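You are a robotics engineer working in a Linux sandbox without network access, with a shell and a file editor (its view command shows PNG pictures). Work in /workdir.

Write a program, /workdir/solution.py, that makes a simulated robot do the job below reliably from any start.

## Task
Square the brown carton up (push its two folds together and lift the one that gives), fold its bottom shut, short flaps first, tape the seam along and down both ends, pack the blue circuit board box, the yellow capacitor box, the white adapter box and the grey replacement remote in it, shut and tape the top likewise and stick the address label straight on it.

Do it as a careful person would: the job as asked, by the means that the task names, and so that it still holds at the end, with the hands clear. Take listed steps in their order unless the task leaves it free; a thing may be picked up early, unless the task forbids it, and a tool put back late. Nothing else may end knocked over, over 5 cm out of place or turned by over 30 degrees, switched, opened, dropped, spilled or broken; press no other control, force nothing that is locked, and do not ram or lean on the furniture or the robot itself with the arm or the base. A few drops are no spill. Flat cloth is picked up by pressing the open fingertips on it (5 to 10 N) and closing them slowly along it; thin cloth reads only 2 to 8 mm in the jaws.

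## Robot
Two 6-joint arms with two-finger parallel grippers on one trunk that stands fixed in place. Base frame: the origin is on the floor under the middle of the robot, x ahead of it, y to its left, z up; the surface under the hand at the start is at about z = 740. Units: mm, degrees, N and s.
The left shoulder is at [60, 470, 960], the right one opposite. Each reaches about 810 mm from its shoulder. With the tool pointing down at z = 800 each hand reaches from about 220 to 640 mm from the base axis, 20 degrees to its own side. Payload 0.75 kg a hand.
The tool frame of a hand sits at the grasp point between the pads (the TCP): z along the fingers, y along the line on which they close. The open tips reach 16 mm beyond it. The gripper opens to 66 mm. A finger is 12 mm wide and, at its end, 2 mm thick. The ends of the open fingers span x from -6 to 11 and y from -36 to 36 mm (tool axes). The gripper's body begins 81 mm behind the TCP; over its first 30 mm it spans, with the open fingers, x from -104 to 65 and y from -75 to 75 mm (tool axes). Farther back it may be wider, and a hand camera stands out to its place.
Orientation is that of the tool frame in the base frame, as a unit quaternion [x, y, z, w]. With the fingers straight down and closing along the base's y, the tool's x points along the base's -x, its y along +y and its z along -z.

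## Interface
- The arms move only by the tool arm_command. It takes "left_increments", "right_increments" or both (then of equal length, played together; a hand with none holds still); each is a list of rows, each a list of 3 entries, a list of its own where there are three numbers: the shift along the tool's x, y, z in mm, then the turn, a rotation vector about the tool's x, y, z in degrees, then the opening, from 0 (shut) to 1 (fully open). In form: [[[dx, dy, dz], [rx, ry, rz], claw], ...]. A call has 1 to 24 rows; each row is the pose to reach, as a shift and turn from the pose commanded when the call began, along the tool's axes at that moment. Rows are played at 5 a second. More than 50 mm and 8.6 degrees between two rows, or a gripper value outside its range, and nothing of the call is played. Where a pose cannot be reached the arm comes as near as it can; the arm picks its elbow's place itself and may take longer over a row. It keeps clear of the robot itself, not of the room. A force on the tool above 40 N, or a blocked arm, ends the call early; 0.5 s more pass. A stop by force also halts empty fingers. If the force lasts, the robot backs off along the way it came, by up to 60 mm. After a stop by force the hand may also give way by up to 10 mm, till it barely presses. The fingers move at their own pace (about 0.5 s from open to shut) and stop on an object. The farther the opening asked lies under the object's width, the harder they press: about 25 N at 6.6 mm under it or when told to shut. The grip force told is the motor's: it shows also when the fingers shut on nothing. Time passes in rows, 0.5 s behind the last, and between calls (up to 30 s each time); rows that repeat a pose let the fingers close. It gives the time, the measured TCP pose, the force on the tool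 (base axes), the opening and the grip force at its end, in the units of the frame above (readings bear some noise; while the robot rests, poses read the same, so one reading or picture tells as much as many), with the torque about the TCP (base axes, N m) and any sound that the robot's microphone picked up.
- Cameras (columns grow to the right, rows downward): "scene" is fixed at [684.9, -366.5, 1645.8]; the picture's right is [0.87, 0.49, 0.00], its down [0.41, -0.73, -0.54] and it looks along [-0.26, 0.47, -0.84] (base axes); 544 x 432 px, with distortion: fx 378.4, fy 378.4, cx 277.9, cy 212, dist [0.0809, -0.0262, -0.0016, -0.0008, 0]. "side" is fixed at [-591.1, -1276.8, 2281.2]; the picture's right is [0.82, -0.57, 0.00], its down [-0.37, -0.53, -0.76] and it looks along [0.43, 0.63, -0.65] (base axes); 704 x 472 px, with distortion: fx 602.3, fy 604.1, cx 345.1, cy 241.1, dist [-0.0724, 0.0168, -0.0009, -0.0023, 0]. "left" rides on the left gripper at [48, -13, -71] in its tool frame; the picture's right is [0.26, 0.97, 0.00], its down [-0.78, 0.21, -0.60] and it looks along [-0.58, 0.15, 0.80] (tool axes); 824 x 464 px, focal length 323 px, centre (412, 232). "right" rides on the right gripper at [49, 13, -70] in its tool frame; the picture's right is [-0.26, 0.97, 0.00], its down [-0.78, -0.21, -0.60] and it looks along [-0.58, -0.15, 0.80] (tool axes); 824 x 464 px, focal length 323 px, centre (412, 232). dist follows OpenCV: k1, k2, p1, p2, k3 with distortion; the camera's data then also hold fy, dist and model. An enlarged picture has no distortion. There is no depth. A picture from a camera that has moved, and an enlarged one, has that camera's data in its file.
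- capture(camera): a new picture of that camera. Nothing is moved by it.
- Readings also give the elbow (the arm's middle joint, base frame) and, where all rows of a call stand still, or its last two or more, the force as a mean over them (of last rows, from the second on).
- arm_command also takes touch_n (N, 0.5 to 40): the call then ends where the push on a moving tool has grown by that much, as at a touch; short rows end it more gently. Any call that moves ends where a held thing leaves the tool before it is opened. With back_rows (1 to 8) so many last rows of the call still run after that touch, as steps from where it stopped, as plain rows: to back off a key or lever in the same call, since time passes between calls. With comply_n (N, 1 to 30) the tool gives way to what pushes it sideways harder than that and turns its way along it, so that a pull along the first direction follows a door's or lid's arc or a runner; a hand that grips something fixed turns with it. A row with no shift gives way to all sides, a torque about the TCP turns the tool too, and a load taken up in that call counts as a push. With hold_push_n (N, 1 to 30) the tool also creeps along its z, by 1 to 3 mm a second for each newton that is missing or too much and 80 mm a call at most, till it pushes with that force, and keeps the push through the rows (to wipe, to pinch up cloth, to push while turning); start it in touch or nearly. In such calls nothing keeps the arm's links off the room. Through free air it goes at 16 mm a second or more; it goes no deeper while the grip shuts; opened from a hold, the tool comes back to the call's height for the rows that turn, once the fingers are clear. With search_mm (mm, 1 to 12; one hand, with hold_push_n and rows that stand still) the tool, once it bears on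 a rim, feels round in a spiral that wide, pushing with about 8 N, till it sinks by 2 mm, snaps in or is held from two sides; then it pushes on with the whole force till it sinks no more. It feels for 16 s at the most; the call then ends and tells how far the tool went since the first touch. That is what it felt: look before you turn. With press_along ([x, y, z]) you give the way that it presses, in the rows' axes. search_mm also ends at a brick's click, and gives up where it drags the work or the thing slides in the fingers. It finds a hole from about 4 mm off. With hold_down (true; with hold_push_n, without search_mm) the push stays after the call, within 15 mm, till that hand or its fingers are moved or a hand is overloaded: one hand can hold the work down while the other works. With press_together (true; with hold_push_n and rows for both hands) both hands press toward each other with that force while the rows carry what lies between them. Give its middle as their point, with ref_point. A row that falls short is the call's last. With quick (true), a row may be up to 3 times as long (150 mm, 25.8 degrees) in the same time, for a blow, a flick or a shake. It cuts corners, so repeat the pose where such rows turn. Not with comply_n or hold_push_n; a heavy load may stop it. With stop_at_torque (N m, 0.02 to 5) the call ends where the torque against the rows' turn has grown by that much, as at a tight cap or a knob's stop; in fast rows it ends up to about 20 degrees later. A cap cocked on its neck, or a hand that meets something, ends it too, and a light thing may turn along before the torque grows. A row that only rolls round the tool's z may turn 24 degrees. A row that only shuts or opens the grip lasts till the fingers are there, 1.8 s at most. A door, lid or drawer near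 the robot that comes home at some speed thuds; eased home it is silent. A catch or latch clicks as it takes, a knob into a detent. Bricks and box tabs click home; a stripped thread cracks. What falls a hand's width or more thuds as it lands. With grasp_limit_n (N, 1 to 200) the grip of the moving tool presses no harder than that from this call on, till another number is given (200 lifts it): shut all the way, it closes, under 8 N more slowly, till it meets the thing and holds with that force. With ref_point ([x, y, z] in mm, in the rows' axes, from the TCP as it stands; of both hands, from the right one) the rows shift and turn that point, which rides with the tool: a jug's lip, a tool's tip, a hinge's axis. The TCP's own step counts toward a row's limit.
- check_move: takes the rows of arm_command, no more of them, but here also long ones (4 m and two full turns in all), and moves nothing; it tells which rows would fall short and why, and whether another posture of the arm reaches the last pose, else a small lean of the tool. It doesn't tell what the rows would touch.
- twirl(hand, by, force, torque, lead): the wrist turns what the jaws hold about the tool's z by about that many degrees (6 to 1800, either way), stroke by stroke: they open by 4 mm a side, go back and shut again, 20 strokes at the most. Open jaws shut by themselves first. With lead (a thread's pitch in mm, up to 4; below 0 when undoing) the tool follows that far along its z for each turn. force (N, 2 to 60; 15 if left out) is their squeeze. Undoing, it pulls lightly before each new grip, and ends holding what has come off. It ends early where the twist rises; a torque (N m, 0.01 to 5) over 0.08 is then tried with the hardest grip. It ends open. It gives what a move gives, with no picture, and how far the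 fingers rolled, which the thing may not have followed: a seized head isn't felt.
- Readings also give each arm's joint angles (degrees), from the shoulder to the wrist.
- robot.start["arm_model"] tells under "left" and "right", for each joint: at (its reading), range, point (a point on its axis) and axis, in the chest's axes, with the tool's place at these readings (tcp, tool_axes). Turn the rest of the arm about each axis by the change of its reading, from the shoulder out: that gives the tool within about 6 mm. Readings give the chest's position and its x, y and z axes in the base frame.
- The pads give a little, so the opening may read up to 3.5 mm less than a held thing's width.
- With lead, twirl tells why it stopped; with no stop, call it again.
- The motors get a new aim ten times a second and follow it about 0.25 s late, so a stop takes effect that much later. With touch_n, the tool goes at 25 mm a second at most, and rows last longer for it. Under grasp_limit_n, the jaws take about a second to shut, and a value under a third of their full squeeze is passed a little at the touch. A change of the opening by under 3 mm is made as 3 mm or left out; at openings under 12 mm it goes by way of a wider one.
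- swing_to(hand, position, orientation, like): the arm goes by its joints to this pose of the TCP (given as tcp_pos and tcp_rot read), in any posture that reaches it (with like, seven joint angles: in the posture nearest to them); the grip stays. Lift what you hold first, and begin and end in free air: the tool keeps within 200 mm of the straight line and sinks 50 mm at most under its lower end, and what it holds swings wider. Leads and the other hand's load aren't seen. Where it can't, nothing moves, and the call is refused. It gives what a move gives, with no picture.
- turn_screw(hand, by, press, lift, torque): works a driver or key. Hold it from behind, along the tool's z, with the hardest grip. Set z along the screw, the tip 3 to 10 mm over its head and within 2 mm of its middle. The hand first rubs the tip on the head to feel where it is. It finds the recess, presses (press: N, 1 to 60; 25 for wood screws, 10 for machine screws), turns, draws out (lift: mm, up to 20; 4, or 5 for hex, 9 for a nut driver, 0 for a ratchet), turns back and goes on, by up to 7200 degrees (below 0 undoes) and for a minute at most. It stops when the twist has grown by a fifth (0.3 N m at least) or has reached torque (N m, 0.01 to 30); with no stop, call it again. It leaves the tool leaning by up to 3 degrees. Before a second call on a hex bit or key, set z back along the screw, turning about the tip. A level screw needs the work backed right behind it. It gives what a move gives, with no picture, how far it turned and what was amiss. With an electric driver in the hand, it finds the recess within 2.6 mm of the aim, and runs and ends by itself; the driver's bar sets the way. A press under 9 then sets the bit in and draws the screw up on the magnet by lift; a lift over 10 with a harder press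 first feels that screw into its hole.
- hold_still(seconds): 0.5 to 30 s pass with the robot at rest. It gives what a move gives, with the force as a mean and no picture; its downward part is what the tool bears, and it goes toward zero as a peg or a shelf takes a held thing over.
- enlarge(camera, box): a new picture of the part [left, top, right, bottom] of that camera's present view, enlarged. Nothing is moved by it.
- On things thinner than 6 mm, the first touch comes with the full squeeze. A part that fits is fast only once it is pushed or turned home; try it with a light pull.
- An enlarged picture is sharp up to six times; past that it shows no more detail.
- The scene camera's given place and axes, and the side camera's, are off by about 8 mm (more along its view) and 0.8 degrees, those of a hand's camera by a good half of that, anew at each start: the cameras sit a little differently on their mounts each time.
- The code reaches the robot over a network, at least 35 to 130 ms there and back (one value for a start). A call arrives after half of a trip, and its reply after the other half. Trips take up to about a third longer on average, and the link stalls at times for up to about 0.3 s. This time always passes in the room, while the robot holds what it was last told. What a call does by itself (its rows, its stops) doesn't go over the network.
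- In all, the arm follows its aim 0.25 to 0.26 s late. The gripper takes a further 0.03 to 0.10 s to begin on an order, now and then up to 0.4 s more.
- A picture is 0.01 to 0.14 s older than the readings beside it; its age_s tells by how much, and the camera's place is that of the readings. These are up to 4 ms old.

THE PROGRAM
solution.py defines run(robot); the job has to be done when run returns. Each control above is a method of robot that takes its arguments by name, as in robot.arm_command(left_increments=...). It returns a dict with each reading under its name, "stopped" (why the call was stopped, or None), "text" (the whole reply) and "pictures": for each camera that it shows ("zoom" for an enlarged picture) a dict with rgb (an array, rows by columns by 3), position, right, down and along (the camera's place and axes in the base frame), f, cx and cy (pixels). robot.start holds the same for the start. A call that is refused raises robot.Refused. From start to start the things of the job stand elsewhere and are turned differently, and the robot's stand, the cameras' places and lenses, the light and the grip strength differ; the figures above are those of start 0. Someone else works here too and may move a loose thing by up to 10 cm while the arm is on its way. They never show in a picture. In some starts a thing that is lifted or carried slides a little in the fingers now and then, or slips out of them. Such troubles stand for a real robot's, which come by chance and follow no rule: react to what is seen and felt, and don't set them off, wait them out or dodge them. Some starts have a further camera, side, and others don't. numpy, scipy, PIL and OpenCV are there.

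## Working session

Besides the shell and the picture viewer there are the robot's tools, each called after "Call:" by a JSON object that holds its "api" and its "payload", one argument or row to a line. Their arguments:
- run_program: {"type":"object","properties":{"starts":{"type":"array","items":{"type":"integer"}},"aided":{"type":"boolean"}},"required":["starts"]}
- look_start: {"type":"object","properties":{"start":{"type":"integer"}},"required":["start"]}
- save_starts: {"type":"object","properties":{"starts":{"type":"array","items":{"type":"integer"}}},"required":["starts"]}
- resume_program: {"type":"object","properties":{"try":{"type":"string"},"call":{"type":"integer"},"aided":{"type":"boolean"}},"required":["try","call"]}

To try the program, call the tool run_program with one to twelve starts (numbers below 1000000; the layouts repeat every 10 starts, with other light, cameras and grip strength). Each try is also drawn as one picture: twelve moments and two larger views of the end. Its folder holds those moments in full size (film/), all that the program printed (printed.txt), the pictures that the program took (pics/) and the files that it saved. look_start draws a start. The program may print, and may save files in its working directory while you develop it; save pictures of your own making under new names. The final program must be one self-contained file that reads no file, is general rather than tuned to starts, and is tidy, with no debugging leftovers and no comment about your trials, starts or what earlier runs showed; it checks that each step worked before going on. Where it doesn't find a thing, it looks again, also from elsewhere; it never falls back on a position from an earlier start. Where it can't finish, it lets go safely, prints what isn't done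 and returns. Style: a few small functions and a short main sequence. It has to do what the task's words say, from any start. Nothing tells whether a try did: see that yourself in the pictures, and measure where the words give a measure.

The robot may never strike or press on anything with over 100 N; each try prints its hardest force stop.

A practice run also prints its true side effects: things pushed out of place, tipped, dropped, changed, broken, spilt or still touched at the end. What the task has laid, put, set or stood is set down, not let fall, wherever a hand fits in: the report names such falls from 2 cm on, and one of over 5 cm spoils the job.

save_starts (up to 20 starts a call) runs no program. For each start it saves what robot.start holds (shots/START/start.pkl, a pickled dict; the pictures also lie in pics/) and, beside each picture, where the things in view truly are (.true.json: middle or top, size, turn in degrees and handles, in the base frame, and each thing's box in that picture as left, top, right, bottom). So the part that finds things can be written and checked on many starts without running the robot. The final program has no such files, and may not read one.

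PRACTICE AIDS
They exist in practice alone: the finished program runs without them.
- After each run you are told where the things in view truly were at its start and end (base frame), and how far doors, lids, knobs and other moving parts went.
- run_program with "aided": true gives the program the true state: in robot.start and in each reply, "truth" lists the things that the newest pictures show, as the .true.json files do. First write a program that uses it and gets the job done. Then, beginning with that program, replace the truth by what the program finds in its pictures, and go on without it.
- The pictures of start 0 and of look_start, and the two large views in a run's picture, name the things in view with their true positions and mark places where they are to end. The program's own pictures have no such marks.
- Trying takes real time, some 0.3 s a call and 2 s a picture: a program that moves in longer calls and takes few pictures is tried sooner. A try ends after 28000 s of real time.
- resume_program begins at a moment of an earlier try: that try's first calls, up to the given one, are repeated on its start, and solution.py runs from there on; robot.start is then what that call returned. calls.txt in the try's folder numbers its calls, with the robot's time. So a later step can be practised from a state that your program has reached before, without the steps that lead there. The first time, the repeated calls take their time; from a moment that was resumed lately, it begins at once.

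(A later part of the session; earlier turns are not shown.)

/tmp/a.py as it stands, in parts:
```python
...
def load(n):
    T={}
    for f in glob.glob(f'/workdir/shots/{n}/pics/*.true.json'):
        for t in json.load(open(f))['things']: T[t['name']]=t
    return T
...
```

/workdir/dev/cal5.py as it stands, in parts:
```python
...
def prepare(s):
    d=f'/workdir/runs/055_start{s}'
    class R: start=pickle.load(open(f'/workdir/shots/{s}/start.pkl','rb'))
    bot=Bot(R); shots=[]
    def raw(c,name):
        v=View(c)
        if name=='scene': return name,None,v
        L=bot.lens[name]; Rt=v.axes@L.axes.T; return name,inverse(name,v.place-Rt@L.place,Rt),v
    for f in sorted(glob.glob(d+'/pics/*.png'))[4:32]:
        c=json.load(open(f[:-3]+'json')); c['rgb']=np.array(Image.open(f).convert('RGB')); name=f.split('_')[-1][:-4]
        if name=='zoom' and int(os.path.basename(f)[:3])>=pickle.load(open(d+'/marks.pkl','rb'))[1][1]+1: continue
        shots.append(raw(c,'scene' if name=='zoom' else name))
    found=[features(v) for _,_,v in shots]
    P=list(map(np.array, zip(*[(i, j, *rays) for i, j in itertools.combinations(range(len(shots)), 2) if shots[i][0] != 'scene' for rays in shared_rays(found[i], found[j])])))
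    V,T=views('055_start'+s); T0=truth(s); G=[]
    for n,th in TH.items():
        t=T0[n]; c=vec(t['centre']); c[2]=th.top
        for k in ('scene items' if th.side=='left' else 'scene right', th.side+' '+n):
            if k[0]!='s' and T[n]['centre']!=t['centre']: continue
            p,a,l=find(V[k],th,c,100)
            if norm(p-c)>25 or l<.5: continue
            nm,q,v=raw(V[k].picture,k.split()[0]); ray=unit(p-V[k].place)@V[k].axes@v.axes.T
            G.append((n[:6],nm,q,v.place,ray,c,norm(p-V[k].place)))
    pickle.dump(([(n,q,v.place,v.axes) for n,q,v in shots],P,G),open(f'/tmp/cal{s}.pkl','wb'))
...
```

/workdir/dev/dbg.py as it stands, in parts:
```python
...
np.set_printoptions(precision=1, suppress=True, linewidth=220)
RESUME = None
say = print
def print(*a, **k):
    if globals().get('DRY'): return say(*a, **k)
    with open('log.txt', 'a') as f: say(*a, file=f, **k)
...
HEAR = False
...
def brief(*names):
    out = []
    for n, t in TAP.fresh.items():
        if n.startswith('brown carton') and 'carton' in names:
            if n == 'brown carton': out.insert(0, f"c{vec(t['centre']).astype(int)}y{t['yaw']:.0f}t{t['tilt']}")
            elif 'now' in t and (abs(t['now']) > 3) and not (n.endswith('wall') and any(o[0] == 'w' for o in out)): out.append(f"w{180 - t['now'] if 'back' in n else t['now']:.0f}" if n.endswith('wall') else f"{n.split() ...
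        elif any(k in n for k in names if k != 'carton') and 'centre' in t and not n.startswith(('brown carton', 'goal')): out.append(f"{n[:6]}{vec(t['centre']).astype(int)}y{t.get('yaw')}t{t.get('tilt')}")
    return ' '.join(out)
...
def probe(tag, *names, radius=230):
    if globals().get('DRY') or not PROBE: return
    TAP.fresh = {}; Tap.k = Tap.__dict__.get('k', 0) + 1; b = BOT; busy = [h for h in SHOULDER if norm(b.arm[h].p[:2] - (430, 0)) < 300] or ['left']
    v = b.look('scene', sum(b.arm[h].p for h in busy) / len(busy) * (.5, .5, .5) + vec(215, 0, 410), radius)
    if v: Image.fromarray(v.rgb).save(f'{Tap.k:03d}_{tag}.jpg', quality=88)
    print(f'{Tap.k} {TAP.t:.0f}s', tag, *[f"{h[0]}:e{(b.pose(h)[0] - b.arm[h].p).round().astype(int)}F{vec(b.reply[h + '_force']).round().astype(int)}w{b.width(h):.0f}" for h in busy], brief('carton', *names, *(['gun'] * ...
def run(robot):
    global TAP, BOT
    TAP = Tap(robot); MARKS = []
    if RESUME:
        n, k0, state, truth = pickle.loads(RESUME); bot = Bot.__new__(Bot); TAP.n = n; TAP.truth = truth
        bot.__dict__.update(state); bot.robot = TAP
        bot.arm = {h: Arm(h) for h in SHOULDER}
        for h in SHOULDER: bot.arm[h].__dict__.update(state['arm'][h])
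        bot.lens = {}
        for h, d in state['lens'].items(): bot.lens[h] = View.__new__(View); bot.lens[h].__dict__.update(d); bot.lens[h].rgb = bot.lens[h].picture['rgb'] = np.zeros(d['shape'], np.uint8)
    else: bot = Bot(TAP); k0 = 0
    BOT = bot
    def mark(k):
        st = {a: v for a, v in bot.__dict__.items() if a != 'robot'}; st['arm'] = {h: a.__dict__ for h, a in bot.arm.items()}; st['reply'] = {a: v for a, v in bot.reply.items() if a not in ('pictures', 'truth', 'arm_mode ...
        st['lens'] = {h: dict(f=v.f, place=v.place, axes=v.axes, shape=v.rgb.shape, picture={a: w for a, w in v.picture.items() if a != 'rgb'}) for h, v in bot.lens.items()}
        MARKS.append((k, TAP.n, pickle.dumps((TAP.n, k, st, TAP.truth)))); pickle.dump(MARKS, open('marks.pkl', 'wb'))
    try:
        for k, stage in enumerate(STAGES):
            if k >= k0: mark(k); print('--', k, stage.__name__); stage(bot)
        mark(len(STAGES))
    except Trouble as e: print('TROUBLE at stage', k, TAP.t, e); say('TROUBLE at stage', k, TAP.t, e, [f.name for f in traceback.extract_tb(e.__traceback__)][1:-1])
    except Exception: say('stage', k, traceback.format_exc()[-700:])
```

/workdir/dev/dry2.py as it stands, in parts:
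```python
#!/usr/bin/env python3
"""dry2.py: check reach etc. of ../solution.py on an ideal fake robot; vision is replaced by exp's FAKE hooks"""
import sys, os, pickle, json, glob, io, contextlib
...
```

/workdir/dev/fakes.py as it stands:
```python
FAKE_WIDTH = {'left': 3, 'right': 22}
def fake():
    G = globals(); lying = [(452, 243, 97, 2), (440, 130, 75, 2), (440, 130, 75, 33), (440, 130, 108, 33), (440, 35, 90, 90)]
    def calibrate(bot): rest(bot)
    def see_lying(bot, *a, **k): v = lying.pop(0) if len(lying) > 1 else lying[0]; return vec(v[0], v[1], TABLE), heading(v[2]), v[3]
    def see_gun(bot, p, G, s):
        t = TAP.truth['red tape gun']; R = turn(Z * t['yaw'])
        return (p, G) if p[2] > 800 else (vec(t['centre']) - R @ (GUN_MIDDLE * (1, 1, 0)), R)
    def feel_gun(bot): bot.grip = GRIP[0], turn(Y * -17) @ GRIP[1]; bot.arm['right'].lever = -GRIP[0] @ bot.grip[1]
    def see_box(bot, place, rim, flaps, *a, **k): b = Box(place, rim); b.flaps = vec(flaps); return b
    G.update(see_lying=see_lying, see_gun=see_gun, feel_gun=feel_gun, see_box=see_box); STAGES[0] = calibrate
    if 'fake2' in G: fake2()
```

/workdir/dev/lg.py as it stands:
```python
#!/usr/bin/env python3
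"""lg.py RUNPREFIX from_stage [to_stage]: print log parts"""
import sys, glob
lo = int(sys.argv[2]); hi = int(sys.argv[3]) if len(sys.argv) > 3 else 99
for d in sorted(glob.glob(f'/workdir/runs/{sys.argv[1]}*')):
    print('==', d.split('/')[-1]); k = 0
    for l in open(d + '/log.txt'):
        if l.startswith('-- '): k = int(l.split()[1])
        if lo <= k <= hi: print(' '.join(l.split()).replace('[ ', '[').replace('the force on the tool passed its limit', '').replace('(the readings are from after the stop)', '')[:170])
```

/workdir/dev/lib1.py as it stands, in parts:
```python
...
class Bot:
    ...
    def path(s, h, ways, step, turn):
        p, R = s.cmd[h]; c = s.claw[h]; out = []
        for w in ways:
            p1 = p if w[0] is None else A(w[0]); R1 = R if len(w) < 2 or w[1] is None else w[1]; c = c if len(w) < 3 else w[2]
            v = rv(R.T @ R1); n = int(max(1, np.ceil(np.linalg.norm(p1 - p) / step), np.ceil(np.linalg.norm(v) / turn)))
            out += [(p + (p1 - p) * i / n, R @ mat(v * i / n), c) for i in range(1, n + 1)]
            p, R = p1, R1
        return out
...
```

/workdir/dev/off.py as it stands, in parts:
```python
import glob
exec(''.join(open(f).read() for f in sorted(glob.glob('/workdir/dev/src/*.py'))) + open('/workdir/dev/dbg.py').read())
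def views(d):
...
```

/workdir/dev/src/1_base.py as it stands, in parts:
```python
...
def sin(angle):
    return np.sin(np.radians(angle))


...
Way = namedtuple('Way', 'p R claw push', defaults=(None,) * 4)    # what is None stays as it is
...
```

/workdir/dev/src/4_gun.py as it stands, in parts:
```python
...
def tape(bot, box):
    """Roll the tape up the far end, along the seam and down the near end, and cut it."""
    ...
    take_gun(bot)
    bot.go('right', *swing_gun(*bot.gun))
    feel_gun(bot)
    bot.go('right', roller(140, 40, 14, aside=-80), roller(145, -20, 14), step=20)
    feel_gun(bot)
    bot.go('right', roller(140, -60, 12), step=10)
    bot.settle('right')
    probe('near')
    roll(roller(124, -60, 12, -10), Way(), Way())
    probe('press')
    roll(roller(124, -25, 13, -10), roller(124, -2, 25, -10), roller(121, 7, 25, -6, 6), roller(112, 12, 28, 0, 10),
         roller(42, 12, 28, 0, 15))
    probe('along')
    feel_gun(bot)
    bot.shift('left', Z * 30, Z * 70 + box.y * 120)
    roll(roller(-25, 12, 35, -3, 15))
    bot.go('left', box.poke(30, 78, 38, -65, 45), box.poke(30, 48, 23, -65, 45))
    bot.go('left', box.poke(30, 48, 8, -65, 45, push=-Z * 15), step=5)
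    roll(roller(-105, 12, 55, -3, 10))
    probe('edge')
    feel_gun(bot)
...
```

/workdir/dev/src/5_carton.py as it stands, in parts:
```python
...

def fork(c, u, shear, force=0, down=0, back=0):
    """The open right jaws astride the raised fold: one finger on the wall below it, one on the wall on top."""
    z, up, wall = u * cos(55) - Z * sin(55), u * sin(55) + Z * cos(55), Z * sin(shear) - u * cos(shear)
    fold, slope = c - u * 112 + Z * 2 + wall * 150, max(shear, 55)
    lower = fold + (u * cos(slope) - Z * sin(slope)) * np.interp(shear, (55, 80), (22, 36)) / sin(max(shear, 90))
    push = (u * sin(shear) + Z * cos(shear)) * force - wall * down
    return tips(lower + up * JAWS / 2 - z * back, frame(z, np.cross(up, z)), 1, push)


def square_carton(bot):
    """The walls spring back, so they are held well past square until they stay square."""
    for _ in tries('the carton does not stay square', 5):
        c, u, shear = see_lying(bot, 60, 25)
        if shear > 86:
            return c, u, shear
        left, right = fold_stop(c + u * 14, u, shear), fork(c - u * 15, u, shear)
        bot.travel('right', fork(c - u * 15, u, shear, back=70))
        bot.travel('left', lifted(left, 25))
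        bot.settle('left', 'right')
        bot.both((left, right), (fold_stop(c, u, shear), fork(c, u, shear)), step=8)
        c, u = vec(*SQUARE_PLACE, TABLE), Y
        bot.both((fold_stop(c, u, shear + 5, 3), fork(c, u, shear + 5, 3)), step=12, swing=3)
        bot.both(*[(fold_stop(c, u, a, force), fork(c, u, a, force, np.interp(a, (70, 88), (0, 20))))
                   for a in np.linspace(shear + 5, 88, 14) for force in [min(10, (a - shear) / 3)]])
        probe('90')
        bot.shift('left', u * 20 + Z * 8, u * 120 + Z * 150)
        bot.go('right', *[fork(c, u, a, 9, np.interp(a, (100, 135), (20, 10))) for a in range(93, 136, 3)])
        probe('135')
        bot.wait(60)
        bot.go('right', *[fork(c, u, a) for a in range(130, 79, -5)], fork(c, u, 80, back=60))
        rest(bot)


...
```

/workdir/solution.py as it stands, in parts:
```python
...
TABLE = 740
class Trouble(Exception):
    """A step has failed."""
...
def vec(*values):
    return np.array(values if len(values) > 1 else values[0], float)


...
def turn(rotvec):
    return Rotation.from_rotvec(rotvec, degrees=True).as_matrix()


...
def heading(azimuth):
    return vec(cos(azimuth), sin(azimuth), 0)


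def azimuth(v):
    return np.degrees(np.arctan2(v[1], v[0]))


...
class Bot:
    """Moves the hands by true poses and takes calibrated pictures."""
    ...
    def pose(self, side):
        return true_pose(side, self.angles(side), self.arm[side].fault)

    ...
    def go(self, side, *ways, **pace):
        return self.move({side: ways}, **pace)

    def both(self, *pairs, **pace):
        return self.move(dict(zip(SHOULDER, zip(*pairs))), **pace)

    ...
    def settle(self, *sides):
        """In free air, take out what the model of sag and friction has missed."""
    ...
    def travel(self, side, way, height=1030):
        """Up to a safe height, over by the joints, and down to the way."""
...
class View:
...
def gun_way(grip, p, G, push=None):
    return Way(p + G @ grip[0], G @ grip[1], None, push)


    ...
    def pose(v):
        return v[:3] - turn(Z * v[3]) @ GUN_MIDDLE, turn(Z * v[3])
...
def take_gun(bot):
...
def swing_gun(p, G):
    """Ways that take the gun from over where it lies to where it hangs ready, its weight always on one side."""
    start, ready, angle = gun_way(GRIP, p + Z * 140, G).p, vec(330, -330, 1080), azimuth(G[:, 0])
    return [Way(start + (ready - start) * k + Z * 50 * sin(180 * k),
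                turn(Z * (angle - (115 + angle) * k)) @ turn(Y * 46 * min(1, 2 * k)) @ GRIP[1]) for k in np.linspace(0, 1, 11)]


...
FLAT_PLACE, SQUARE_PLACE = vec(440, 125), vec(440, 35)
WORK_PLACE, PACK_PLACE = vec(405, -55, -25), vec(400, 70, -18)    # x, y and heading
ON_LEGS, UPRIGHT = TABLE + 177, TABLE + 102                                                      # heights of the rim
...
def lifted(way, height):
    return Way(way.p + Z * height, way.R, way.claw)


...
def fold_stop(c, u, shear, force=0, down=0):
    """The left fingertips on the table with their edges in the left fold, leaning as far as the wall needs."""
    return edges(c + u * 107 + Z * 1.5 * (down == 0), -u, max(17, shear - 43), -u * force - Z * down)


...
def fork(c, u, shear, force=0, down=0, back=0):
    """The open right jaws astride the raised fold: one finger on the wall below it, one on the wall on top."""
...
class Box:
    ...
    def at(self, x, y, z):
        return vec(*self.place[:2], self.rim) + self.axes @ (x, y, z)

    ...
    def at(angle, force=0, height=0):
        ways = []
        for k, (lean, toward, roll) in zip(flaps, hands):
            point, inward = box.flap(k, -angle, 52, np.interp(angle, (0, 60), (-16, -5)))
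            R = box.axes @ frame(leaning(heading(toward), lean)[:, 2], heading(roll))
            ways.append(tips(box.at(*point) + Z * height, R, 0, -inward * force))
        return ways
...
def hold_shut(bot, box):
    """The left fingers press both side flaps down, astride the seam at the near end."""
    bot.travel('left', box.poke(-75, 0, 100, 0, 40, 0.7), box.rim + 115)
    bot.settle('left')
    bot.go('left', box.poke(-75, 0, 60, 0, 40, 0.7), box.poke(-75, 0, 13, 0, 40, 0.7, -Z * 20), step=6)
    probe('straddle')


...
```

```bash
cd /workdir/dev; cat > mk2.py <<'E'
#!/usr/bin/env python3
"""mk2.py exp.py [run_dir_prefix:stage ...]: src/*.py + dbg.py + exp.py -> solution.py (with the states to resume from)"""
import sys, pickle, glob, py_compile, os
os.chdir('/workdir/dev')
src = ''.join(open(f).read() for f in sorted(glob.glob('src/*.py'))) + open('dbg.py').read() + open(sys.argv[1]).read() + open('fakes.py').read()
R = {}
for a in sys.argv[2:]:
    pre, stage = a.split(':')
    for d in sorted(glob.glob(f'/workdir/runs/{pre}*')):
        for k, n, state in pickle.load(open(d + '/marks.pkl', 'rb')):
            if k == int(stage):
                st = pickle.loads(state)[2]; R[round(st['reply']['time_s'], 1)] = state; print('resume', os.path.basename(d), 'call', n, 'stage', k)
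src = src.replace('RESUME = None', 'RESUME = ' + repr(R))
open('../solution.py', 'w').write(src); py_compile.compile('../solution.py', doraise=True)
E
python3 - <<'E'
s=open('/workdir/dev/dbg.py').read()
s=s.replace("""    if RESUME:
        n, k0, state, truth = pickle.loads(RESUME);""","""    if RESUME and robot.start['time_s'] > 1:
        t = robot.start['time_s']; n, k0, state, truth = pickle.loads(RESUME[min(RESUME, key=lambda s: abs(s - t + 0.2) + 5 * np.abs(vec(pickle.loads(RESUME[s])[2]['reply']['right_joint angles']) - robot.start.get('right_joint angles', 0)).max() * ('right_joint angles' in robot.start))]);""")
s=s.replace("def run(robot):","""def true_box():
    t = TAP.truth['brown carton']; h = (t['yaw'] + 115) % 180 - 115; c = vec(t['centre']); y = heading(h + 90)
    return c + y * 75 + Z * 57.5, turn(Z * h)
def true_gun():
    t = TAP.fresh.get('red tape gun')
    if not t: return ''
    c = vec(t['centre']); h = vec(t['handles'][0]) - c; G0 = BOT.pose('right')[1] @ BOT.grip[1].T
    def res(v):
        G = turn(v) @ G0; x = G[:, 0]; e = heading(t['yaw'])
        return [*(G @ vec(-93.6, -17.5, 0) - h), 2 * (np.degrees(np.arccos(G[2, 2])) - t['tilt']), (x[0] * e[1] - x[1] * e[0]) * 200, 0.01 * (v @ G0[:, 0])]
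    G = turn(least_squares(res, np.zeros(3)).x) @ G0; o, B = true_box(); O = (c - G @ vec(-141.5, 50.5, 0) - o) @ B; g = B.T @ G
    return f"ROLLER{O.round().astype(int)} lean{azimuth((-g[2, 0], g[0, 0])):.0f} tilt{np.degrees(np.arcsin(g[2, 2])):.0f} yaw{azimuth((-g[1, 2], g[0, 2])):.0f}"
TRACE = []
def trace_move(self, ways, _move=Bot.move, **pace):
    if not TRACE or globals().get('DRY'): return _move(self, ways, **pace)
    legs = list(zip(*ways.values()))
    for i in range(0, len(legs), TRACE[0]):
        _move(self, dict(zip(ways, zip(*legs[i:i + TRACE[0]]))), **pace); probe('t')
Bot.move = trace_move
def run(robot):""")
s=s.replace("""brief('carton', *names, *(['gun'] * (b.arm['right'].weight > 0)))); TAP.fresh = {}""","""true_gun() if b.arm['right'].weight > 0 else '', brief('carton', *names)); TAP.fresh = {}""")
open('/workdir/dev/dbg.py','w').write(s)
E
cat > x3.py <<'E'
def s_sq(bot):
    c, u, shear = see_lying(bot, 60, 25)
    left, right = fold_stop(c + u * 14, u, shear), fork(c - u * 15, u, shear)
    bot.travel('right', fork(c - u * 15, u, shear, back=70))
    bot.travel('left', lifted(left, 25))
    bot.settle('left', 'right')
    TRACE.append(1)
    bot.both((left, right), (fold_stop(c, u, shear), fork(c, u, shear)), step=8)
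    c, u = vec(*SQUARE_PLACE, TABLE), Y
    bot.both((fold_stop(c, u, shear + 5, 3), fork(c, u, shear + 5, 3)), step=12, swing=3)
    bot.both(*[(fold_stop(c, u, a, force), fork(c, u, a, force, np.interp(a, (70, 88), (0, 20))))
               for a in np.linspace(shear + 5, 88, 14) for force in [min(10, (a - shear) / 3)]])
    raise Trouble('end')
def s_tape(bot):
    box = see_box(bot, WORK_PLACE, ON_LEGS, (88, 88, 55, 55)); hold_shut(bot, box)
    def roller(s, z, lean, forth=0, down=0, aside=0):
        G = box.axes @ np.column_stack([-Z, X, -Y]) @ turn(Z * lean)
        return gun_way(bot.grip, box.at(s, aside, z + 6), G, box.axes @ (forth, 0, -down))
    def roll(*ways): bot.go('right', *ways, step=4, swing=2.5)
    take_gun(bot)
    bot.go('right', *swing_gun(*bot.gun))
    feel_gun(bot)
    bot.go('right', roller(140, 40, 14, aside=-80), roller(145, -20, 14), step=20)
    feel_gun(bot)
    bot.go('right', roller(140, -60, 12), step=10)
    bot.settle('right')
    probe('near'); TRACE.append(1); globals()['HEAR'] = True
    roll(roller(124, -60, 12, -10))
    roll(roller(124, -25, 13, -10), roller(124, -2, 25, -10), roller(121, 7, 25, -6, 6), roller(112, 12, 28, 0, 10),
         *[roller(s, 12, 28, 0, f) for s, f in ((100, 11), (88, 12), (76, 13), (60, 14), (42, 15))])
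    raise Trouble('end')
STAGES = [calibrate, clear_gun_away, open_carton, s_sq, stand_up, None, None, s_tape]
E
./mk2.py x3.py 061_start7:3 061_start2:7
```

```text
resume 061_start7 call 169 stage 3
resume 061_start2 call 268 stage 7
```

Call:
{"api": "resume_program", "payload": {
  "try": "061_start7",
  "call": 169,
  "aided": true
}}

```text
start 7: the program ran to its end; ended at 311 s after 45 calls; force stops 1, the hardest at 40 N; side effects: so carton right is still touched; so carton back is still touched; so carton left is still touched; so gun is still touched; picture: runs/062_start7/film.png
truly, at the start (base frame, mm): brown carton middle [452.0, 243.0, 742.0], turned -83.0 degrees; blue circuit board box middle [336.0, 538.0, 753.0], turned 1.0 degrees; brown carton inside top [408.0, 238.0, 818.0], turned -83.0 degrees; yellow capacitor box middle [385.0, 432.0, 755.0], turned 24.0 degrees; white adapter box middle [535.0, 427.0, 757.0], turned -117.0 degrees; grey replacement remote middle [392.0, -286.0, 749.0], turned -144.0 degrees; address label middle [645.0, 498.0, 815.0], turned -76.0 degrees; brown carton back bottom flap middle [382.0, 84.0, 751.0], turned to 0.0 degrees (shut 90.0, open 0.0); brown carton right bottom flap middle [390.0, 50.0, 744.0], turned to -0.0 degrees (shut 90.0, open 0.0); brown carton back wall middle [470.0, 95.0, 751.0], turned to 178.0 degrees (shut 90.0, open 0.0); brown carton right wall middle [475.0, 60.0, 744.0], turned to 2.0 degrees (shut 90.0, open 0.0); red tape gun middle [439.0, -129.0, 769.0], turned -5.0 degrees; brown carton front bottom flap middle [364.0, 233.0, 742.0], turned to 0.0 degrees (shut 90.0, open 0.0); brown carton left bottom flap middle [364.0, 268.0, 748.0], turned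 to 0.0 degrees (shut 90.0, open 0.0); brown carton left wall middle [448.0, 278.0, 748.0], turned to 2.0 degrees (shut 90.0, open 0.0); brown carton right top flap middle [559.0, 70.0, 744.0], turned to -0.0 degrees (shut 90.0, open 0.0)
truly, at the end (base frame, mm): brown carton middle [450.0, 41.0, 755.0], turned -89.0 degrees; blue circuit board box middle [336.0, 538.0, 753.0], turned 1.0 degrees; brown carton inside top [404.0, 46.0, 831.0], turned -89.0 degrees; yellow capacitor box middle [385.0, 432.0, 755.0], turned 24.0 degrees; white adapter box middle [535.0, 427.0, 757.0], turned -117.0 degrees; grey replacement remote middle [392.0, -286.0, 749.0], turned -144.0 degrees; address label middle [645.0, 498.0, 815.0], turned -76.0 degrees; brown carton right wall middle [451.0, -87.0, 838.0], turned to 72.7 degrees (shut 90.0, open 0.0); brown carton left wall middle [447.0, 136.0, 822.0], turned to 72.7 degrees (shut 90.0, open 0.0); brown carton back wall middle [448.0, 8.0, 905.0], turned to 107.4 degrees (shut 90.0, open 0.0); brown carton right top flap middle [536.0, -85.0, 840.0], turned to -0.0 degrees (shut 90.0, open 0.0); brown carton right bottom flap middle [366.0, -89.0, 836.0], turned to 0.0 degrees (shut 90.0, open 0.0); brown carton left bottom flap middle [362.0, 134.0, 820.0], turned to 0.0 degrees (shut 90.0, open 0.0); brown carton left top flap middle [532.0, 137.0, 824.0], turned to 0.0 degrees (shut 90.0, open 0.0); brown carton back top flap middle [536.0, 9.0, 907.0], turned to 0.0 degrees (shut 90.0, open 0.0); brown carton back bottom flap middle [359.0, 6.0, 903.0], turned to 0.0 degrees (shut 90.0, open 0.0)
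truly, parts that move: brown carton back bottom flap turns from 90 (shut) to 0 (open) degrees: 0 at the start, 0 to 0 on the way, 0 at the end; brown carton right bottom flap turns from 90 (shut) to 0 (open) degrees: -0 at the start, -0 to -0 on the way, 0 at the end; brown carton back wall turns from 90 (shut) to 0 (open) degrees: 178 at the start, 90.3 to 178 on the way, 107.4 at the end; brown carton right wall turns from 90 (shut) to 0 (open) degrees: 2 at the start, 2 to 89.7 on the way, 72.7 at the end; brown carton front bottom flap turns from 90 (shut) to 0 (open) degrees: 0 at the start, 0 to 0.4 on the way, 0.4 at the end; brown carton left bottom flap turns from 90 (shut) to 0 (open) degrees: 0 at the start, 0 to 0 on the way, 0 at the end; brown carton left wall turns from 90 (shut) to 0 (open) degrees: 2 at the start, 2 to 89.7 on the way, 72.7 at the end; brown carton right top flap turns from 90 (shut) to 0 (open) degrees: -0 at the start, -0 to -0 on the way, -0 at the end
TROUBLE at stage 3 310.6 end []
```

Call:
{"api": "resume_program", "payload": {
  "try": "061_start2",
  "call": 268,
  "aided": true
}}

```text
start 2: the program ran to its end; ended at 706 s after 53 calls; force stops 1, the hardest at 40 N; side effects: so carton back bottom is still touched; so carton front bottom is still touched; so gun is still touched; picture: runs/063_start2/film.png
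truly, at the start (base frame, mm): blue circuit board box middle [407.0, 483.0, 753.0], turned -96.0 degrees; brown carton inside top [460.0, 241.0, 818.0], turned -111.0 degrees; yellow capacitor box middle [521.0, 541.0, 755.0], turned 51.0 degrees; white adapter box middle [526.0, 425.0, 757.0], turned -94.0 degrees; grey replacement remote middle [469.0, -316.0, 749.0], turned 173.0 degrees; address label middle [679.0, 530.0, 815.0], turned -93.0 degrees; brown carton right bottom flap middle [357.0, 82.0, 744.0], turned to -0.0 degrees (shut 90.0, open 0.0); brown carton back bottom flap middle [366.0, 116.0, 751.0], turned to 0.0 degrees (shut 90.0, open 0.0); brown carton right wall middle [436.0, 52.0, 744.0], turned to 2.0 degrees (shut 90.0, open 0.0); brown carton back wall middle [449.0, 85.0, 751.0], turned to 178.0 degrees (shut 90.0, open 0.0); brown carton back top flap middle [532.0, 53.0, 751.0], turned to 0.0 degrees (shut 90.0, open 0.0); brown carton front bottom flap middle [419.0, 256.0, 742.0], turned to 0.0 degrees (shut 90.0, open 0.0); red tape gun middle [502.0, -151.0, 769.0], turned 0.0 degrees; brown carton left bottom flap middle [435.0, 288.0, 748.0], turned to 0.0 degrees (shut 90.0, open 0.0); brown carton left wall middle [514.0, 258.0, 748.0], turned to 2.0 degrees (shut 90.0, open 0.0); brown carton front top flap middle [585.0, 193.0, 742.0], turned to 0.0 degrees (shut 90.0, open 0.0)
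truly, at the end (base frame, mm): brown carton middle [354.0, -129.0, 870.0], turned -19.0 degrees; blue circuit board box middle [407.0, 483.0, 753.0], turned -96.0 degrees; brown carton inside top [376.0, -56.0, 916.0], turned -19.0 degrees; yellow capacitor box middle [521.0, 541.0, 755.0], turned 51.0 degrees; white adapter box middle [526.0, 425.0, 757.0], turned -94.0 degrees; grey replacement remote middle [469.0, -316.0, 749.0], turned 173.0 degrees; address label middle [679.0, 530.0, 815.0], turned -93.0 degrees; brown carton left bottom flap middle [308.0, -34.0, 912.0], turned to 91.2 degrees (shut 90.0, open 0.0); brown carton left wall middle [276.0, -21.0, 863.0], turned to 87.9 degrees (shut 90.0, open 0.0); red tape gun middle [444.0, -81.0, 1067.0], turned -26.0 degrees; brown carton back bottom flap middle [393.0, -21.0, 923.0], turned to 90.4 degrees (shut 90.0, open 0.0); brown carton front bottom flap middle [363.0, -93.0, 921.0], turned to 89.8 degrees (shut 90.0, open 0.0); brown carton back wall middle [409.0, 14.0, 873.0], turned to 92.1 degrees (shut 90.0, open 0.0); brown carton left top flap middle [283.0, -21.0, 779.0], turned to -0.0 degrees (shut 90.0, open 0.0); brown carton right bottom flap middle [448.0, -80.0, 922.0], turned to 92.5 degrees (shut 90.0, open 0.0); brown carton back top flap middle [417.0, 18.0, 785.0], turned to -5.7 degrees (shut 90.0, open 0.0)
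truly, parts that move: brown carton right bottom flap turns from 90 (shut) to 0 (open) degrees: -0 at the start, -0 to 152.2 on the way, 92.5 at the end; brown carton back bottom flap turns from 90 (shut) to 0 (open) degrees: 0 at the start, -2.8 to 90.4 on the way, 90.4 at the end; brown carton right wall turns from 90 (shut) to 0 (open) degrees: 2 at the start, 2 to 135 on the way, 88.3 at the end; brown carton back wall turns from 90 (shut) to 0 (open) degrees: 178 at the start, 45 to 178 on the way, 92.1 at the end; brown carton back top flap turns from 90 (shut) to 0 (open) degrees: 0 at the start, -5.7 to 1.1 on the way, -5.7 at the end; brown carton front bottom flap turns from 90 (shut) to 0 (open) degrees: 0 at the start, -1.5 to 90.4 on the way, 89.8 at the end; brown carton left bottom flap turns from 90 (shut) to 0 (open) degrees: 0 at the start, -1.2 to 143.2 on the way, 91.2 at the end; brown carton left wall turns from 90 (shut) to 0 (open) degrees: 2 at the start, 2 to 135 on the way, 87.9 at the end
TROUBLE at stage 7 705.8 end []
```

```bash
cd /workdir/dev; ./lg.py 062 0; ./lg.py 063 0
```

```text
== 062_start7
-- 3 s_sq
1 275s lying [448.6 132.1 740.3 99.6 29.3] q0.97 3 | c[446 135 742]y-80t0 w28
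2 294s t l:e[-1 2 1]F[0 -1 4]w53 r:e[-1 0 1]F[-8 -6 1]w66 c[446 135 742]y-80t0 w28
3 295s t l:e[-2 3 0]F[-7 4 3]w53 r:e[1 0 1]F[-10 -6 2]w66 c[446 135 742]y-80t0 w28
4 297s t l:e[-1 1 0]F[-7 7 2]w53 r:e[1 4 1]F[8 4 -3]w66 c[442 35 742]y-89t0 w35
5 298s t l:e[-1 0 0]F[-7 6 3]w53 r:e[-1 3 0]F[8 5 -4]w66 c[442 35 742]y-89t0 w35
6 299s t l:e[-1 1 0]F[-7 7 4]w53 r:e[-1 2 0]F[-2 -1 -5]w66 c[441 35 742]y-89t0 w39
7 300s t l:e[-2 -1 0]F[-6 4 1]w53 r:e[0 4 3]F[0 -1 -6]w66 c[441 32 742]y-89t0 w44
8 301s t l:e[-3 -4 1]F[-7 6 2]w53 r:e[0 5 3]F[-2 -2 -6]w66 c[441 30 743]y-89t1 w50
9 302s t l:e[-4 -6 2]F[-2 3 0]w53 r:e[-1 6 5]F[-2 -2 -6]w66 c[440 27 746]y-89t2 w54
10 302s t l:e[-4 -7 2]F[-3 4 2]w53 r:e[-2 8 6]F[-1 -1 -5]w66 c[438 26 748]y-89t3 w58
11 303s t l:e[-4 -7 2]F[-5 8 1]w53 r:e[0 6 9]F[-9 -10 1]w66 c[439 26 751]y-89t4 w60
12 304s t l:e[-3 -6 0]F[9 -1 -4]w53 r:e[0 5 9]F[-9 -12 1]w66 c[440 27 752]y-90t5 w63
13 305s t l:e[-1 -5 1]F[6 2 -4]w53 r:e[1 4 10]F[-9 -14 4]w66 c[440 28 752]y-89t4 w67
14 306s t l:e[-1 -4 1]F[7 2 -3]w53 r:e[3 3 12]F[-8 -17 7]w66 c[442 30 753]y-89t5 w70
15 306s t l:e[0 0 1]F[2 8 2]w53 r:e[5 -3 13]F[-7 -22 12]w66 c[443 33 753]y-89t4 w70
16 307s t l:e[1 2 1]F[-2 13 8]w52 r:e[8 -7 15]F[-11 -31 20]w66 c[444 35 754]y-89t4 w71
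STOP 308.2 stopped in row 1 (right hand):  at 40 N ; the commande
17 310s t l:e[7 6 2]F[-1 12 -1]w53 r:e[10 -9 15]F[-6 -23 11]w66 c[450 40 754]y-89t4 w72
18 311s t l:e[7 7 2]F[0 20 1]w53 r:e[10 -15 15]F[-7 -32 21]w66 c[450 41 755]y-89t5 w73
TROUBLE at stage 3 310.6 end
== 063_start2
-- 7 s_tape
1 635s box [399.9 -50.6 -19.7 90.4 89.9 78.5 55.5 55.1] q0.97 3 | c[367 -122 866]y-19t90 bb53 w88 lb88 fb53 rb92
2 651s straddle l:e[1 5 -5]F[0 -5 28]w45 c[367 -124 866]y-19t90 lb91 w88 bb90 fb90 rb92
3 661s gun [17.5 -168.8 888.1 20.9] q0.94 2 | red ta[10 -170 862]y21.0t0
4 679s held [-194.6 33.7 0.7 0.1 4.9 0.1] q0.95 2 | red ta[321 -365 1044]y-115.0t56
5 684s held [-199.3 33.3 4.4 1.5 6.5 -0.5] q0.93 2 | red ta[543 -101 1065]y5.0t96
6 688s near l:e[1 6 -5]F[0 0 24]w45 r:e[0 0 -1]F[-4 -1 -4]w22 ROLLER[141 7 -62] lean12 tilt-3 yaw2 c[367 -123 866]y-19t90 lb91 w88 bb90 fb90 rb92
7 690s t l:e[1 6 -5]F[-4 2 24]w45 r:e[-3 3 -11]F[17 3 -1]w22 ROLLER[129 6 -72] lean14 tilt-2 yaw-1 c[366 -123 866]y-19t90 lb91 w88 bb90 fb90 rb92
TXT 692.2 heard: rip
8 692s t l:e[-1 5 -5]F[-4 2 24]w45 r:e[-5 8 -13]F[6 -2 -8]w22 ROLLER[127 11 -40] lean15 tilt-2 yaw-1 c[365 -124 867]y-19t90 lb91 w88 bb90 fb90 rb92
TXT 695.3 heard: rip
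9 695s t l:e[-2 5 -6]F[-5 2 26]w45 r:e[-5 9 -13]F[15 6 -1]w22 ROLLER[127 12 -15] lean27 tilt-2 yaw-0 c[365 -124 867]y-19t90 lb91 w88 bb90 fb90 rb92
10 697s t l:e[-2 5 -6]F[-3 1 25]w45 r:e[-5 6 -19]F[3 -2 -8]w22 ROLLER[126 5 -11] lean28 tilt-1 yaw-1 c[365 -124 867]y-19t90 lb91 w88 bb90 fb90 rb92
11 698s t l:e[-1 5 -6]F[-2 -1 24]w45 r:e[4 1 -30]F[11 9 0]w22 ROLLER[127 -1 -19] lean30 tilt0 yaw-1 c[365 -124 867]y-19t90 lb91 w88 bb90 fb90 rb92
12 700s t l:e[-2 5 -6]F[-5 2 24]w45 r:e[10 -5 -30]F[14 7 -1]w22 ROLLER[126 -6 -17] lean32 tilt1 yaw-0 c[365 -124 867]y-19t90 lb91 w88 bb90 fb90 rb92
13 701s t l:e[-2 4 -5]F[-5 2 25]w45 r:e[14 -7 -31]F[15 5 -3]w22 ROLLER[126 -7 -15] lean34 tilt1 yaw-1 c[364 -124 867]y-19t90 lb91 w88 bb90 fb90 rb92
14 703s t l:e[-5 3 -5]F[-8 2 26]w45 r:e[18 -10 -31]F[17 5 -1]w23 ROLLER[126 -9 -13] lean35 tilt2 yaw-0 c[362 -125 868]y-19t89 lb91 w88 bb90 fb90 rb92
15 704s t l:e[-10 1 -5]F[-10 2 28]w46 r:e[25 -15 -29]F[20 4 -1]w23 ROLLER[125 -11 -10] lean37 tilt3 yaw0 c[358 -127 869]y-19t89 lb91 w88 bb90 fb90 rb92 bt-4
16 706s t l:e[-15 -1 -6]F[-14 2 27]w46 r:e[24 -15 -26]F[20 5 1]w25 ROLLER[125 -23 2] lean41 tilt12 yaw7 c[354 -129 870]y-19t89 lb91 w88 bb90 fb90 rb92 bt-6
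TROUBLE at stage 7 705.8 end
```

```bash
cd /workdir/dev
python3 - <<'E'
s=open('/workdir/dev/src/5_carton.py').read()
s=s.replace('''def fork(c, u, shear, force=0, down=0, back=0):
    """The open right jaws astride the raised fold: one finger on the wall below it, one on the wall on top."""''','''def fork(c, u, shear, force=0, down=0, bite=20, back=0):
    """The open right jaws astride the raised fold, one fingertip on the wall below it; at a bite of 36 the other is on top."""''')
s=s.replace("np.interp(shear, (55, 80), (22, 36)) / sin(max(shear, 90))","bite / sin(max(shear, 90))")
s=s.replace('''        bot.both(*[(fold_stop(c, u, a, force), fork(c, u, a, force, np.interp(a, (70, 88), (0, 20))))
                   for a in np.linspace(shear + 5, 88, 14) for force in [min(10, (a - shear) / 3)]])
        probe('90')
''','''        bot.both(*[(fold_stop(c, u, a, force), fork(c, u, a, force, force * 0.8))
                   for a in np.linspace(shear + 5, 88, 14) for force in [min(10, (a - shear) / 3)]])
        probe('88')
        bot.go('right', fork(c, u, 88, 10, 18, 36), step=5)
        probe('90')
''')
s=s.replace("fork(c, u, a, 9, np.interp(a, (100, 135), (20, 10)))","fork(c, u, a, 9, np.interp(a, (100, 135), (18, 10)), 36)")
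s=s.replace("*[fork(c, u, a) for a in range(130, 79, -5)], fork(c, u, 80, back=60))","*[fork(c, u, a, bite=36) for a in range(130, 79, -5)], fork(c, u, 80, back=60))")
open('/workdir/dev/src/5_carton.py','w').write(s)
s=open('/workdir/dev/src/4_gun.py').read()
s=s.replace('''    roll(roller(124, -60, 12, -10), Way(), Way())
    probe('press')
    roll(roller(124, -25, 13, -10), roller(124, -2, 25, -10), roller(121, 7, 25, -6, 6), roller(112, 12, 28, 0, 10),
         roller(42, 12, 28, 0, 15))
''','''    roll(roller(124, -55, 12, -10), Way(), Way())
    probe('press')
    roll(roller(124, -25, 13, -10, -4), roller(124, -2, 22, -9, -4), roller(122, 16, 25, -4, -4), roller(106, 18, 28, -1),
         roller(104, 12, 28, -2, 12), roller(42, 12, 28, -3, 14))
''')
s=s.replace("roller(140, -60, 12)","roller(140, -55, 12)")
open('/workdir/dev/src/4_gun.py','w').write(s)
E
cat > x3.py <<'E'
def s_sq(bot):
    square_carton(bot); raise Trouble('end')
def s_tape(bot):
    box = see_box(bot, WORK_PLACE, ON_LEGS, (88, 88, 55, 55)); hold_shut(bot, box)
    global probe, HEAR
    p0 = probe
    def probe(tag, *a, **k):
        global HEAR
        if tag == 'near': TRACE.append(1); HEAR = True
        if tag in ('t', 'near'): p0(tag, *a, **k)
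    tape(bot, box); raise Trouble('end')
STAGES = [calibrate, clear_gun_away, open_carton, s_sq, stand_up, None, None, s_tape]
E
./mk2.py x3.py 061_start7:3 061_start2:7
```

```text
resume 061_start7 call 169 stage 3
resume 061_start2 call 268 stage 7
```

Call:
{"api": "resume_program", "payload": {
  "try": "061_start7",
  "call": 169,
  "aided": true
}}

```text
start 7: the program ran to its end; ended at 387 s after 32 calls; force stops 0; side effects: so gun is still touched; picture: runs/064_start7/film.png
truly, at the start (base frame, mm): brown carton middle [452.0, 243.0, 742.0], turned -83.0 degrees; blue circuit board box middle [336.0, 538.0, 753.0], turned 1.0 degrees; brown carton inside top [408.0, 238.0, 818.0], turned -83.0 degrees; yellow capacitor box middle [385.0, 432.0, 755.0], turned 24.0 degrees; white adapter box middle [535.0, 427.0, 757.0], turned -117.0 degrees; grey replacement remote middle [392.0, -286.0, 749.0], turned -144.0 degrees; address label middle [645.0, 498.0, 815.0], turned -76.0 degrees; brown carton back bottom flap middle [382.0, 84.0, 751.0], turned to 0.0 degrees (shut 90.0, open 0.0); brown carton right bottom flap middle [390.0, 50.0, 744.0], turned to -0.0 degrees (shut 90.0, open 0.0); brown carton back wall middle [470.0, 95.0, 751.0], turned to 178.0 degrees (shut 90.0, open 0.0); brown carton right wall middle [475.0, 60.0, 744.0], turned to 2.0 degrees (shut 90.0, open 0.0); red tape gun middle [439.0, -129.0, 769.0], turned -5.0 degrees; brown carton front bottom flap middle [364.0, 233.0, 742.0], turned to 0.0 degrees (shut 90.0, open 0.0); brown carton left bottom flap middle [364.0, 268.0, 748.0], turned to 0.0 degrees (shut 90.0, open 0.0); brown carton left wall middle [448.0, 278.0, 748.0], turned to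 2.0 degrees (shut 90.0, open 0.0); brown carton right top flap middle [559.0, 70.0, 744.0], turned to -0.0 degrees (shut 90.0, open 0.0)
truly, at the end (base frame, mm): brown carton middle [445.0, 34.0, 742.0], turned -91.0 degrees; blue circuit board box middle [336.0, 538.0, 753.0], turned 1.0 degrees; brown carton inside top [400.0, 34.0, 818.0], turned -91.0 degrees; yellow capacitor box middle [385.0, 432.0, 755.0], turned 24.0 degrees; white adapter box middle [535.0, 427.0, 757.0], turned -117.0 degrees; grey replacement remote middle [392.0, -286.0, 749.0], turned -144.0 degrees; address label middle [645.0, 498.0, 815.0], turned -76.0 degrees; green polish jar middle [322.0, -538.0, 769.0], turned -90.0 degrees; red screen brush middle [318.0, -478.0, 785.0], turned -90.0 degrees; brown carton left bottom flap middle [361.0, 150.0, 819.0], turned to -0.0 degrees (shut 90.0, open 0.0); brown carton left wall middle [446.0, 149.0, 819.0], turned to 92.3 degrees (shut 90.0, open 0.0); brown carton back bottom flap middle [356.0, 41.0, 895.0], turned to 0.0 degrees (shut 90.0, open 0.0); brown carton left top flap middle [531.0, 148.0, 819.0], turned to -0.0 degrees (shut 90.0, open 0.0); brown carton back wall middle [445.0, 40.0, 895.0], turned to 87.7 degrees (shut 90.0, open 0.0); brown carton back top flap middle [534.0, 39.0, 895.0], turned to 0.0 degrees (shut 90.0, open 0.0); screen care caddy middle [502.0, -465.0, 755.0], turned -90.0 degrees
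truly, parts that move: brown carton back bottom flap turns from 90 (shut) to 0 (open) degrees: 0 at the start, 0 to 0 on the way, 0 at the end; brown carton right bottom flap turns from 90 (shut) to 0 (open) degrees: -0 at the start, -0 to -0 on the way, 0 at the end; brown carton back wall turns from 90 (shut) to 0 (open) degrees: 178 at the start, 45 to 178 on the way, 87.7 at the end; brown carton right wall turns from 90 (shut) to 0 (open) degrees: 2 at the start, 2 to 135 on the way, 92.3 at the end; brown carton front bottom flap turns from 90 (shut) to 0 (open) degrees: 0 at the start, 0 to 0.9 on the way, 0.8 at the end; brown carton left bottom flap turns from 90 (shut) to 0 (open) degrees: 0 at the start, 0 to 0 on the way, -0 at the end; brown carton left wall turns from 90 (shut) to 0 (open) degrees: 2 at the start, 2 to 135 on the way, 92.3 at the end; brown carton right top flap turns from 90 (shut) to 0 (open) degrees: -0 at the start, -0 to -0 on the way, 0 at the end
TROUBLE at stage 3 386.5 end []
```

Call:
{"api": "resume_program", "payload": {
  "try": "061_start2",
  "call": 268,
  "aided": true
}}

```text
start 2: the program ran to its end; ended at 764 s after 96 calls; force stops 0; side effects: so gun is still touched; picture: runs/065_start2/film.png
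truly, at the start (base frame, mm): blue circuit board box middle [407.0, 483.0, 753.0], turned -96.0 degrees; brown carton inside top [460.0, 241.0, 818.0], turned -111.0 degrees; yellow capacitor box middle [521.0, 541.0, 755.0], turned 51.0 degrees; white adapter box middle [526.0, 425.0, 757.0], turned -94.0 degrees; grey replacement remote middle [469.0, -316.0, 749.0], turned 173.0 degrees; address label middle [679.0, 530.0, 815.0], turned -93.0 degrees; brown carton right bottom flap middle [357.0, 82.0, 744.0], turned to -0.0 degrees (shut 90.0, open 0.0); brown carton back bottom flap middle [366.0, 116.0, 751.0], turned to 0.0 degrees (shut 90.0, open 0.0); brown carton right wall middle [436.0, 52.0, 744.0], turned to 2.0 degrees (shut 90.0, open 0.0); brown carton back wall middle [449.0, 85.0, 751.0], turned to 178.0 degrees (shut 90.0, open 0.0); brown carton back top flap middle [532.0, 53.0, 751.0], turned to 0.0 degrees (shut 90.0, open 0.0); brown carton front bottom flap middle [419.0, 256.0, 742.0], turned to 0.0 degrees (shut 90.0, open 0.0); red tape gun middle [502.0, -151.0, 769.0], turned 0.0 degrees; brown carton left bottom flap middle [435.0, 288.0, 748.0], turned to 0.0 degrees (shut 90.0, open 0.0); brown carton left wall middle [514.0, 258.0, 748.0], turned to 2.0 degrees (shut 90.0, open 0.0); brown carton front top flap middle [585.0, 193.0, 742.0], turned to 0.0 degrees (shut 90.0, open 0.0)
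truly, at the end (base frame, mm): brown carton middle [367.0, -122.0, 866.0], turned -19.0 degrees; blue circuit board box middle [407.0, 483.0, 753.0], turned -96.0 degrees; brown carton inside top [392.0, -49.0, 911.0], turned -19.0 degrees; yellow capacitor box middle [521.0, 541.0, 755.0], turned 51.0 degrees; white adapter box middle [526.0, 425.0, 757.0], turned -94.0 degrees; grey replacement remote middle [469.0, -316.0, 749.0], turned 173.0 degrees; address label middle [679.0, 530.0, 815.0], turned -93.0 degrees; brown carton back bottom flap middle [409.0, -14.0, 917.0], turned to 90.4 degrees (shut 90.0, open 0.0); red tape gun middle [323.0, -367.0, 1036.0], turned -118.0 degrees; brown carton right bottom flap middle [464.0, -73.0, 911.0], turned to 93.0 degrees (shut 90.0, open 0.0); brown carton back wall middle [421.0, 22.0, 866.0], turned to 91.7 degrees (shut 90.0, open 0.0); brown carton front bottom flap middle [379.0, -86.0, 917.0], turned to 90.3 degrees (shut 90.0, open 0.0); brown carton left bottom flap middle [324.0, -27.0, 912.0], turned to 91.1 degrees (shut 90.0, open 0.0); brown carton right wall middle [500.0, -86.0, 866.0], turned to 88.3 degrees (shut 90.0, open 0.0); brown carton left wall middle [288.0, -13.0, 866.0], turned to 88.3 degrees (shut 90.0, open 0.0); brown carton back top flap middle [421.0, 22.0, 778.0], turned to 0.3 degrees (shut 90.0, open 0.0)
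truly, parts that move: brown carton right bottom flap turns from 90 (shut) to 0 (open) degrees: -0 at the start, -0 to 93.2 on the way, 93 at the end; brown carton back bottom flap turns from 90 (shut) to 0 (open) degrees: 0 at the start, 0 to 90.5 on the way, 90.4 at the end; brown carton right wall turns from 90 (shut) to 0 (open) degrees: 2 at the start, 2 to 88.5 on the way, 88.3 at the end; brown carton back wall turns from 90 (shut) to 0 (open) degrees: 178 at the start, 91.5 to 178 on the way, 91.7 at the end; brown carton back top flap turns from 90 (shut) to 0 (open) degrees: 0 at the start, -1.4 to 0.3 on the way, 0.3 at the end; brown carton front bottom flap turns from 90 (shut) to 0 (open) degrees: 0 at the start, 0 to 90.5 on the way, 90.3 at the end; brown carton left bottom flap turns from 90 (shut) to 0 (open) degrees: 0 at the start, 0 to 94.5 on the way, 91.1 at the end; brown carton left wall turns from 90 (shut) to 0 (open) degrees: 2 at the start, 2 to 88.5 on the way, 88.3 at the end
TROUBLE at stage 7 763.9 end []
```

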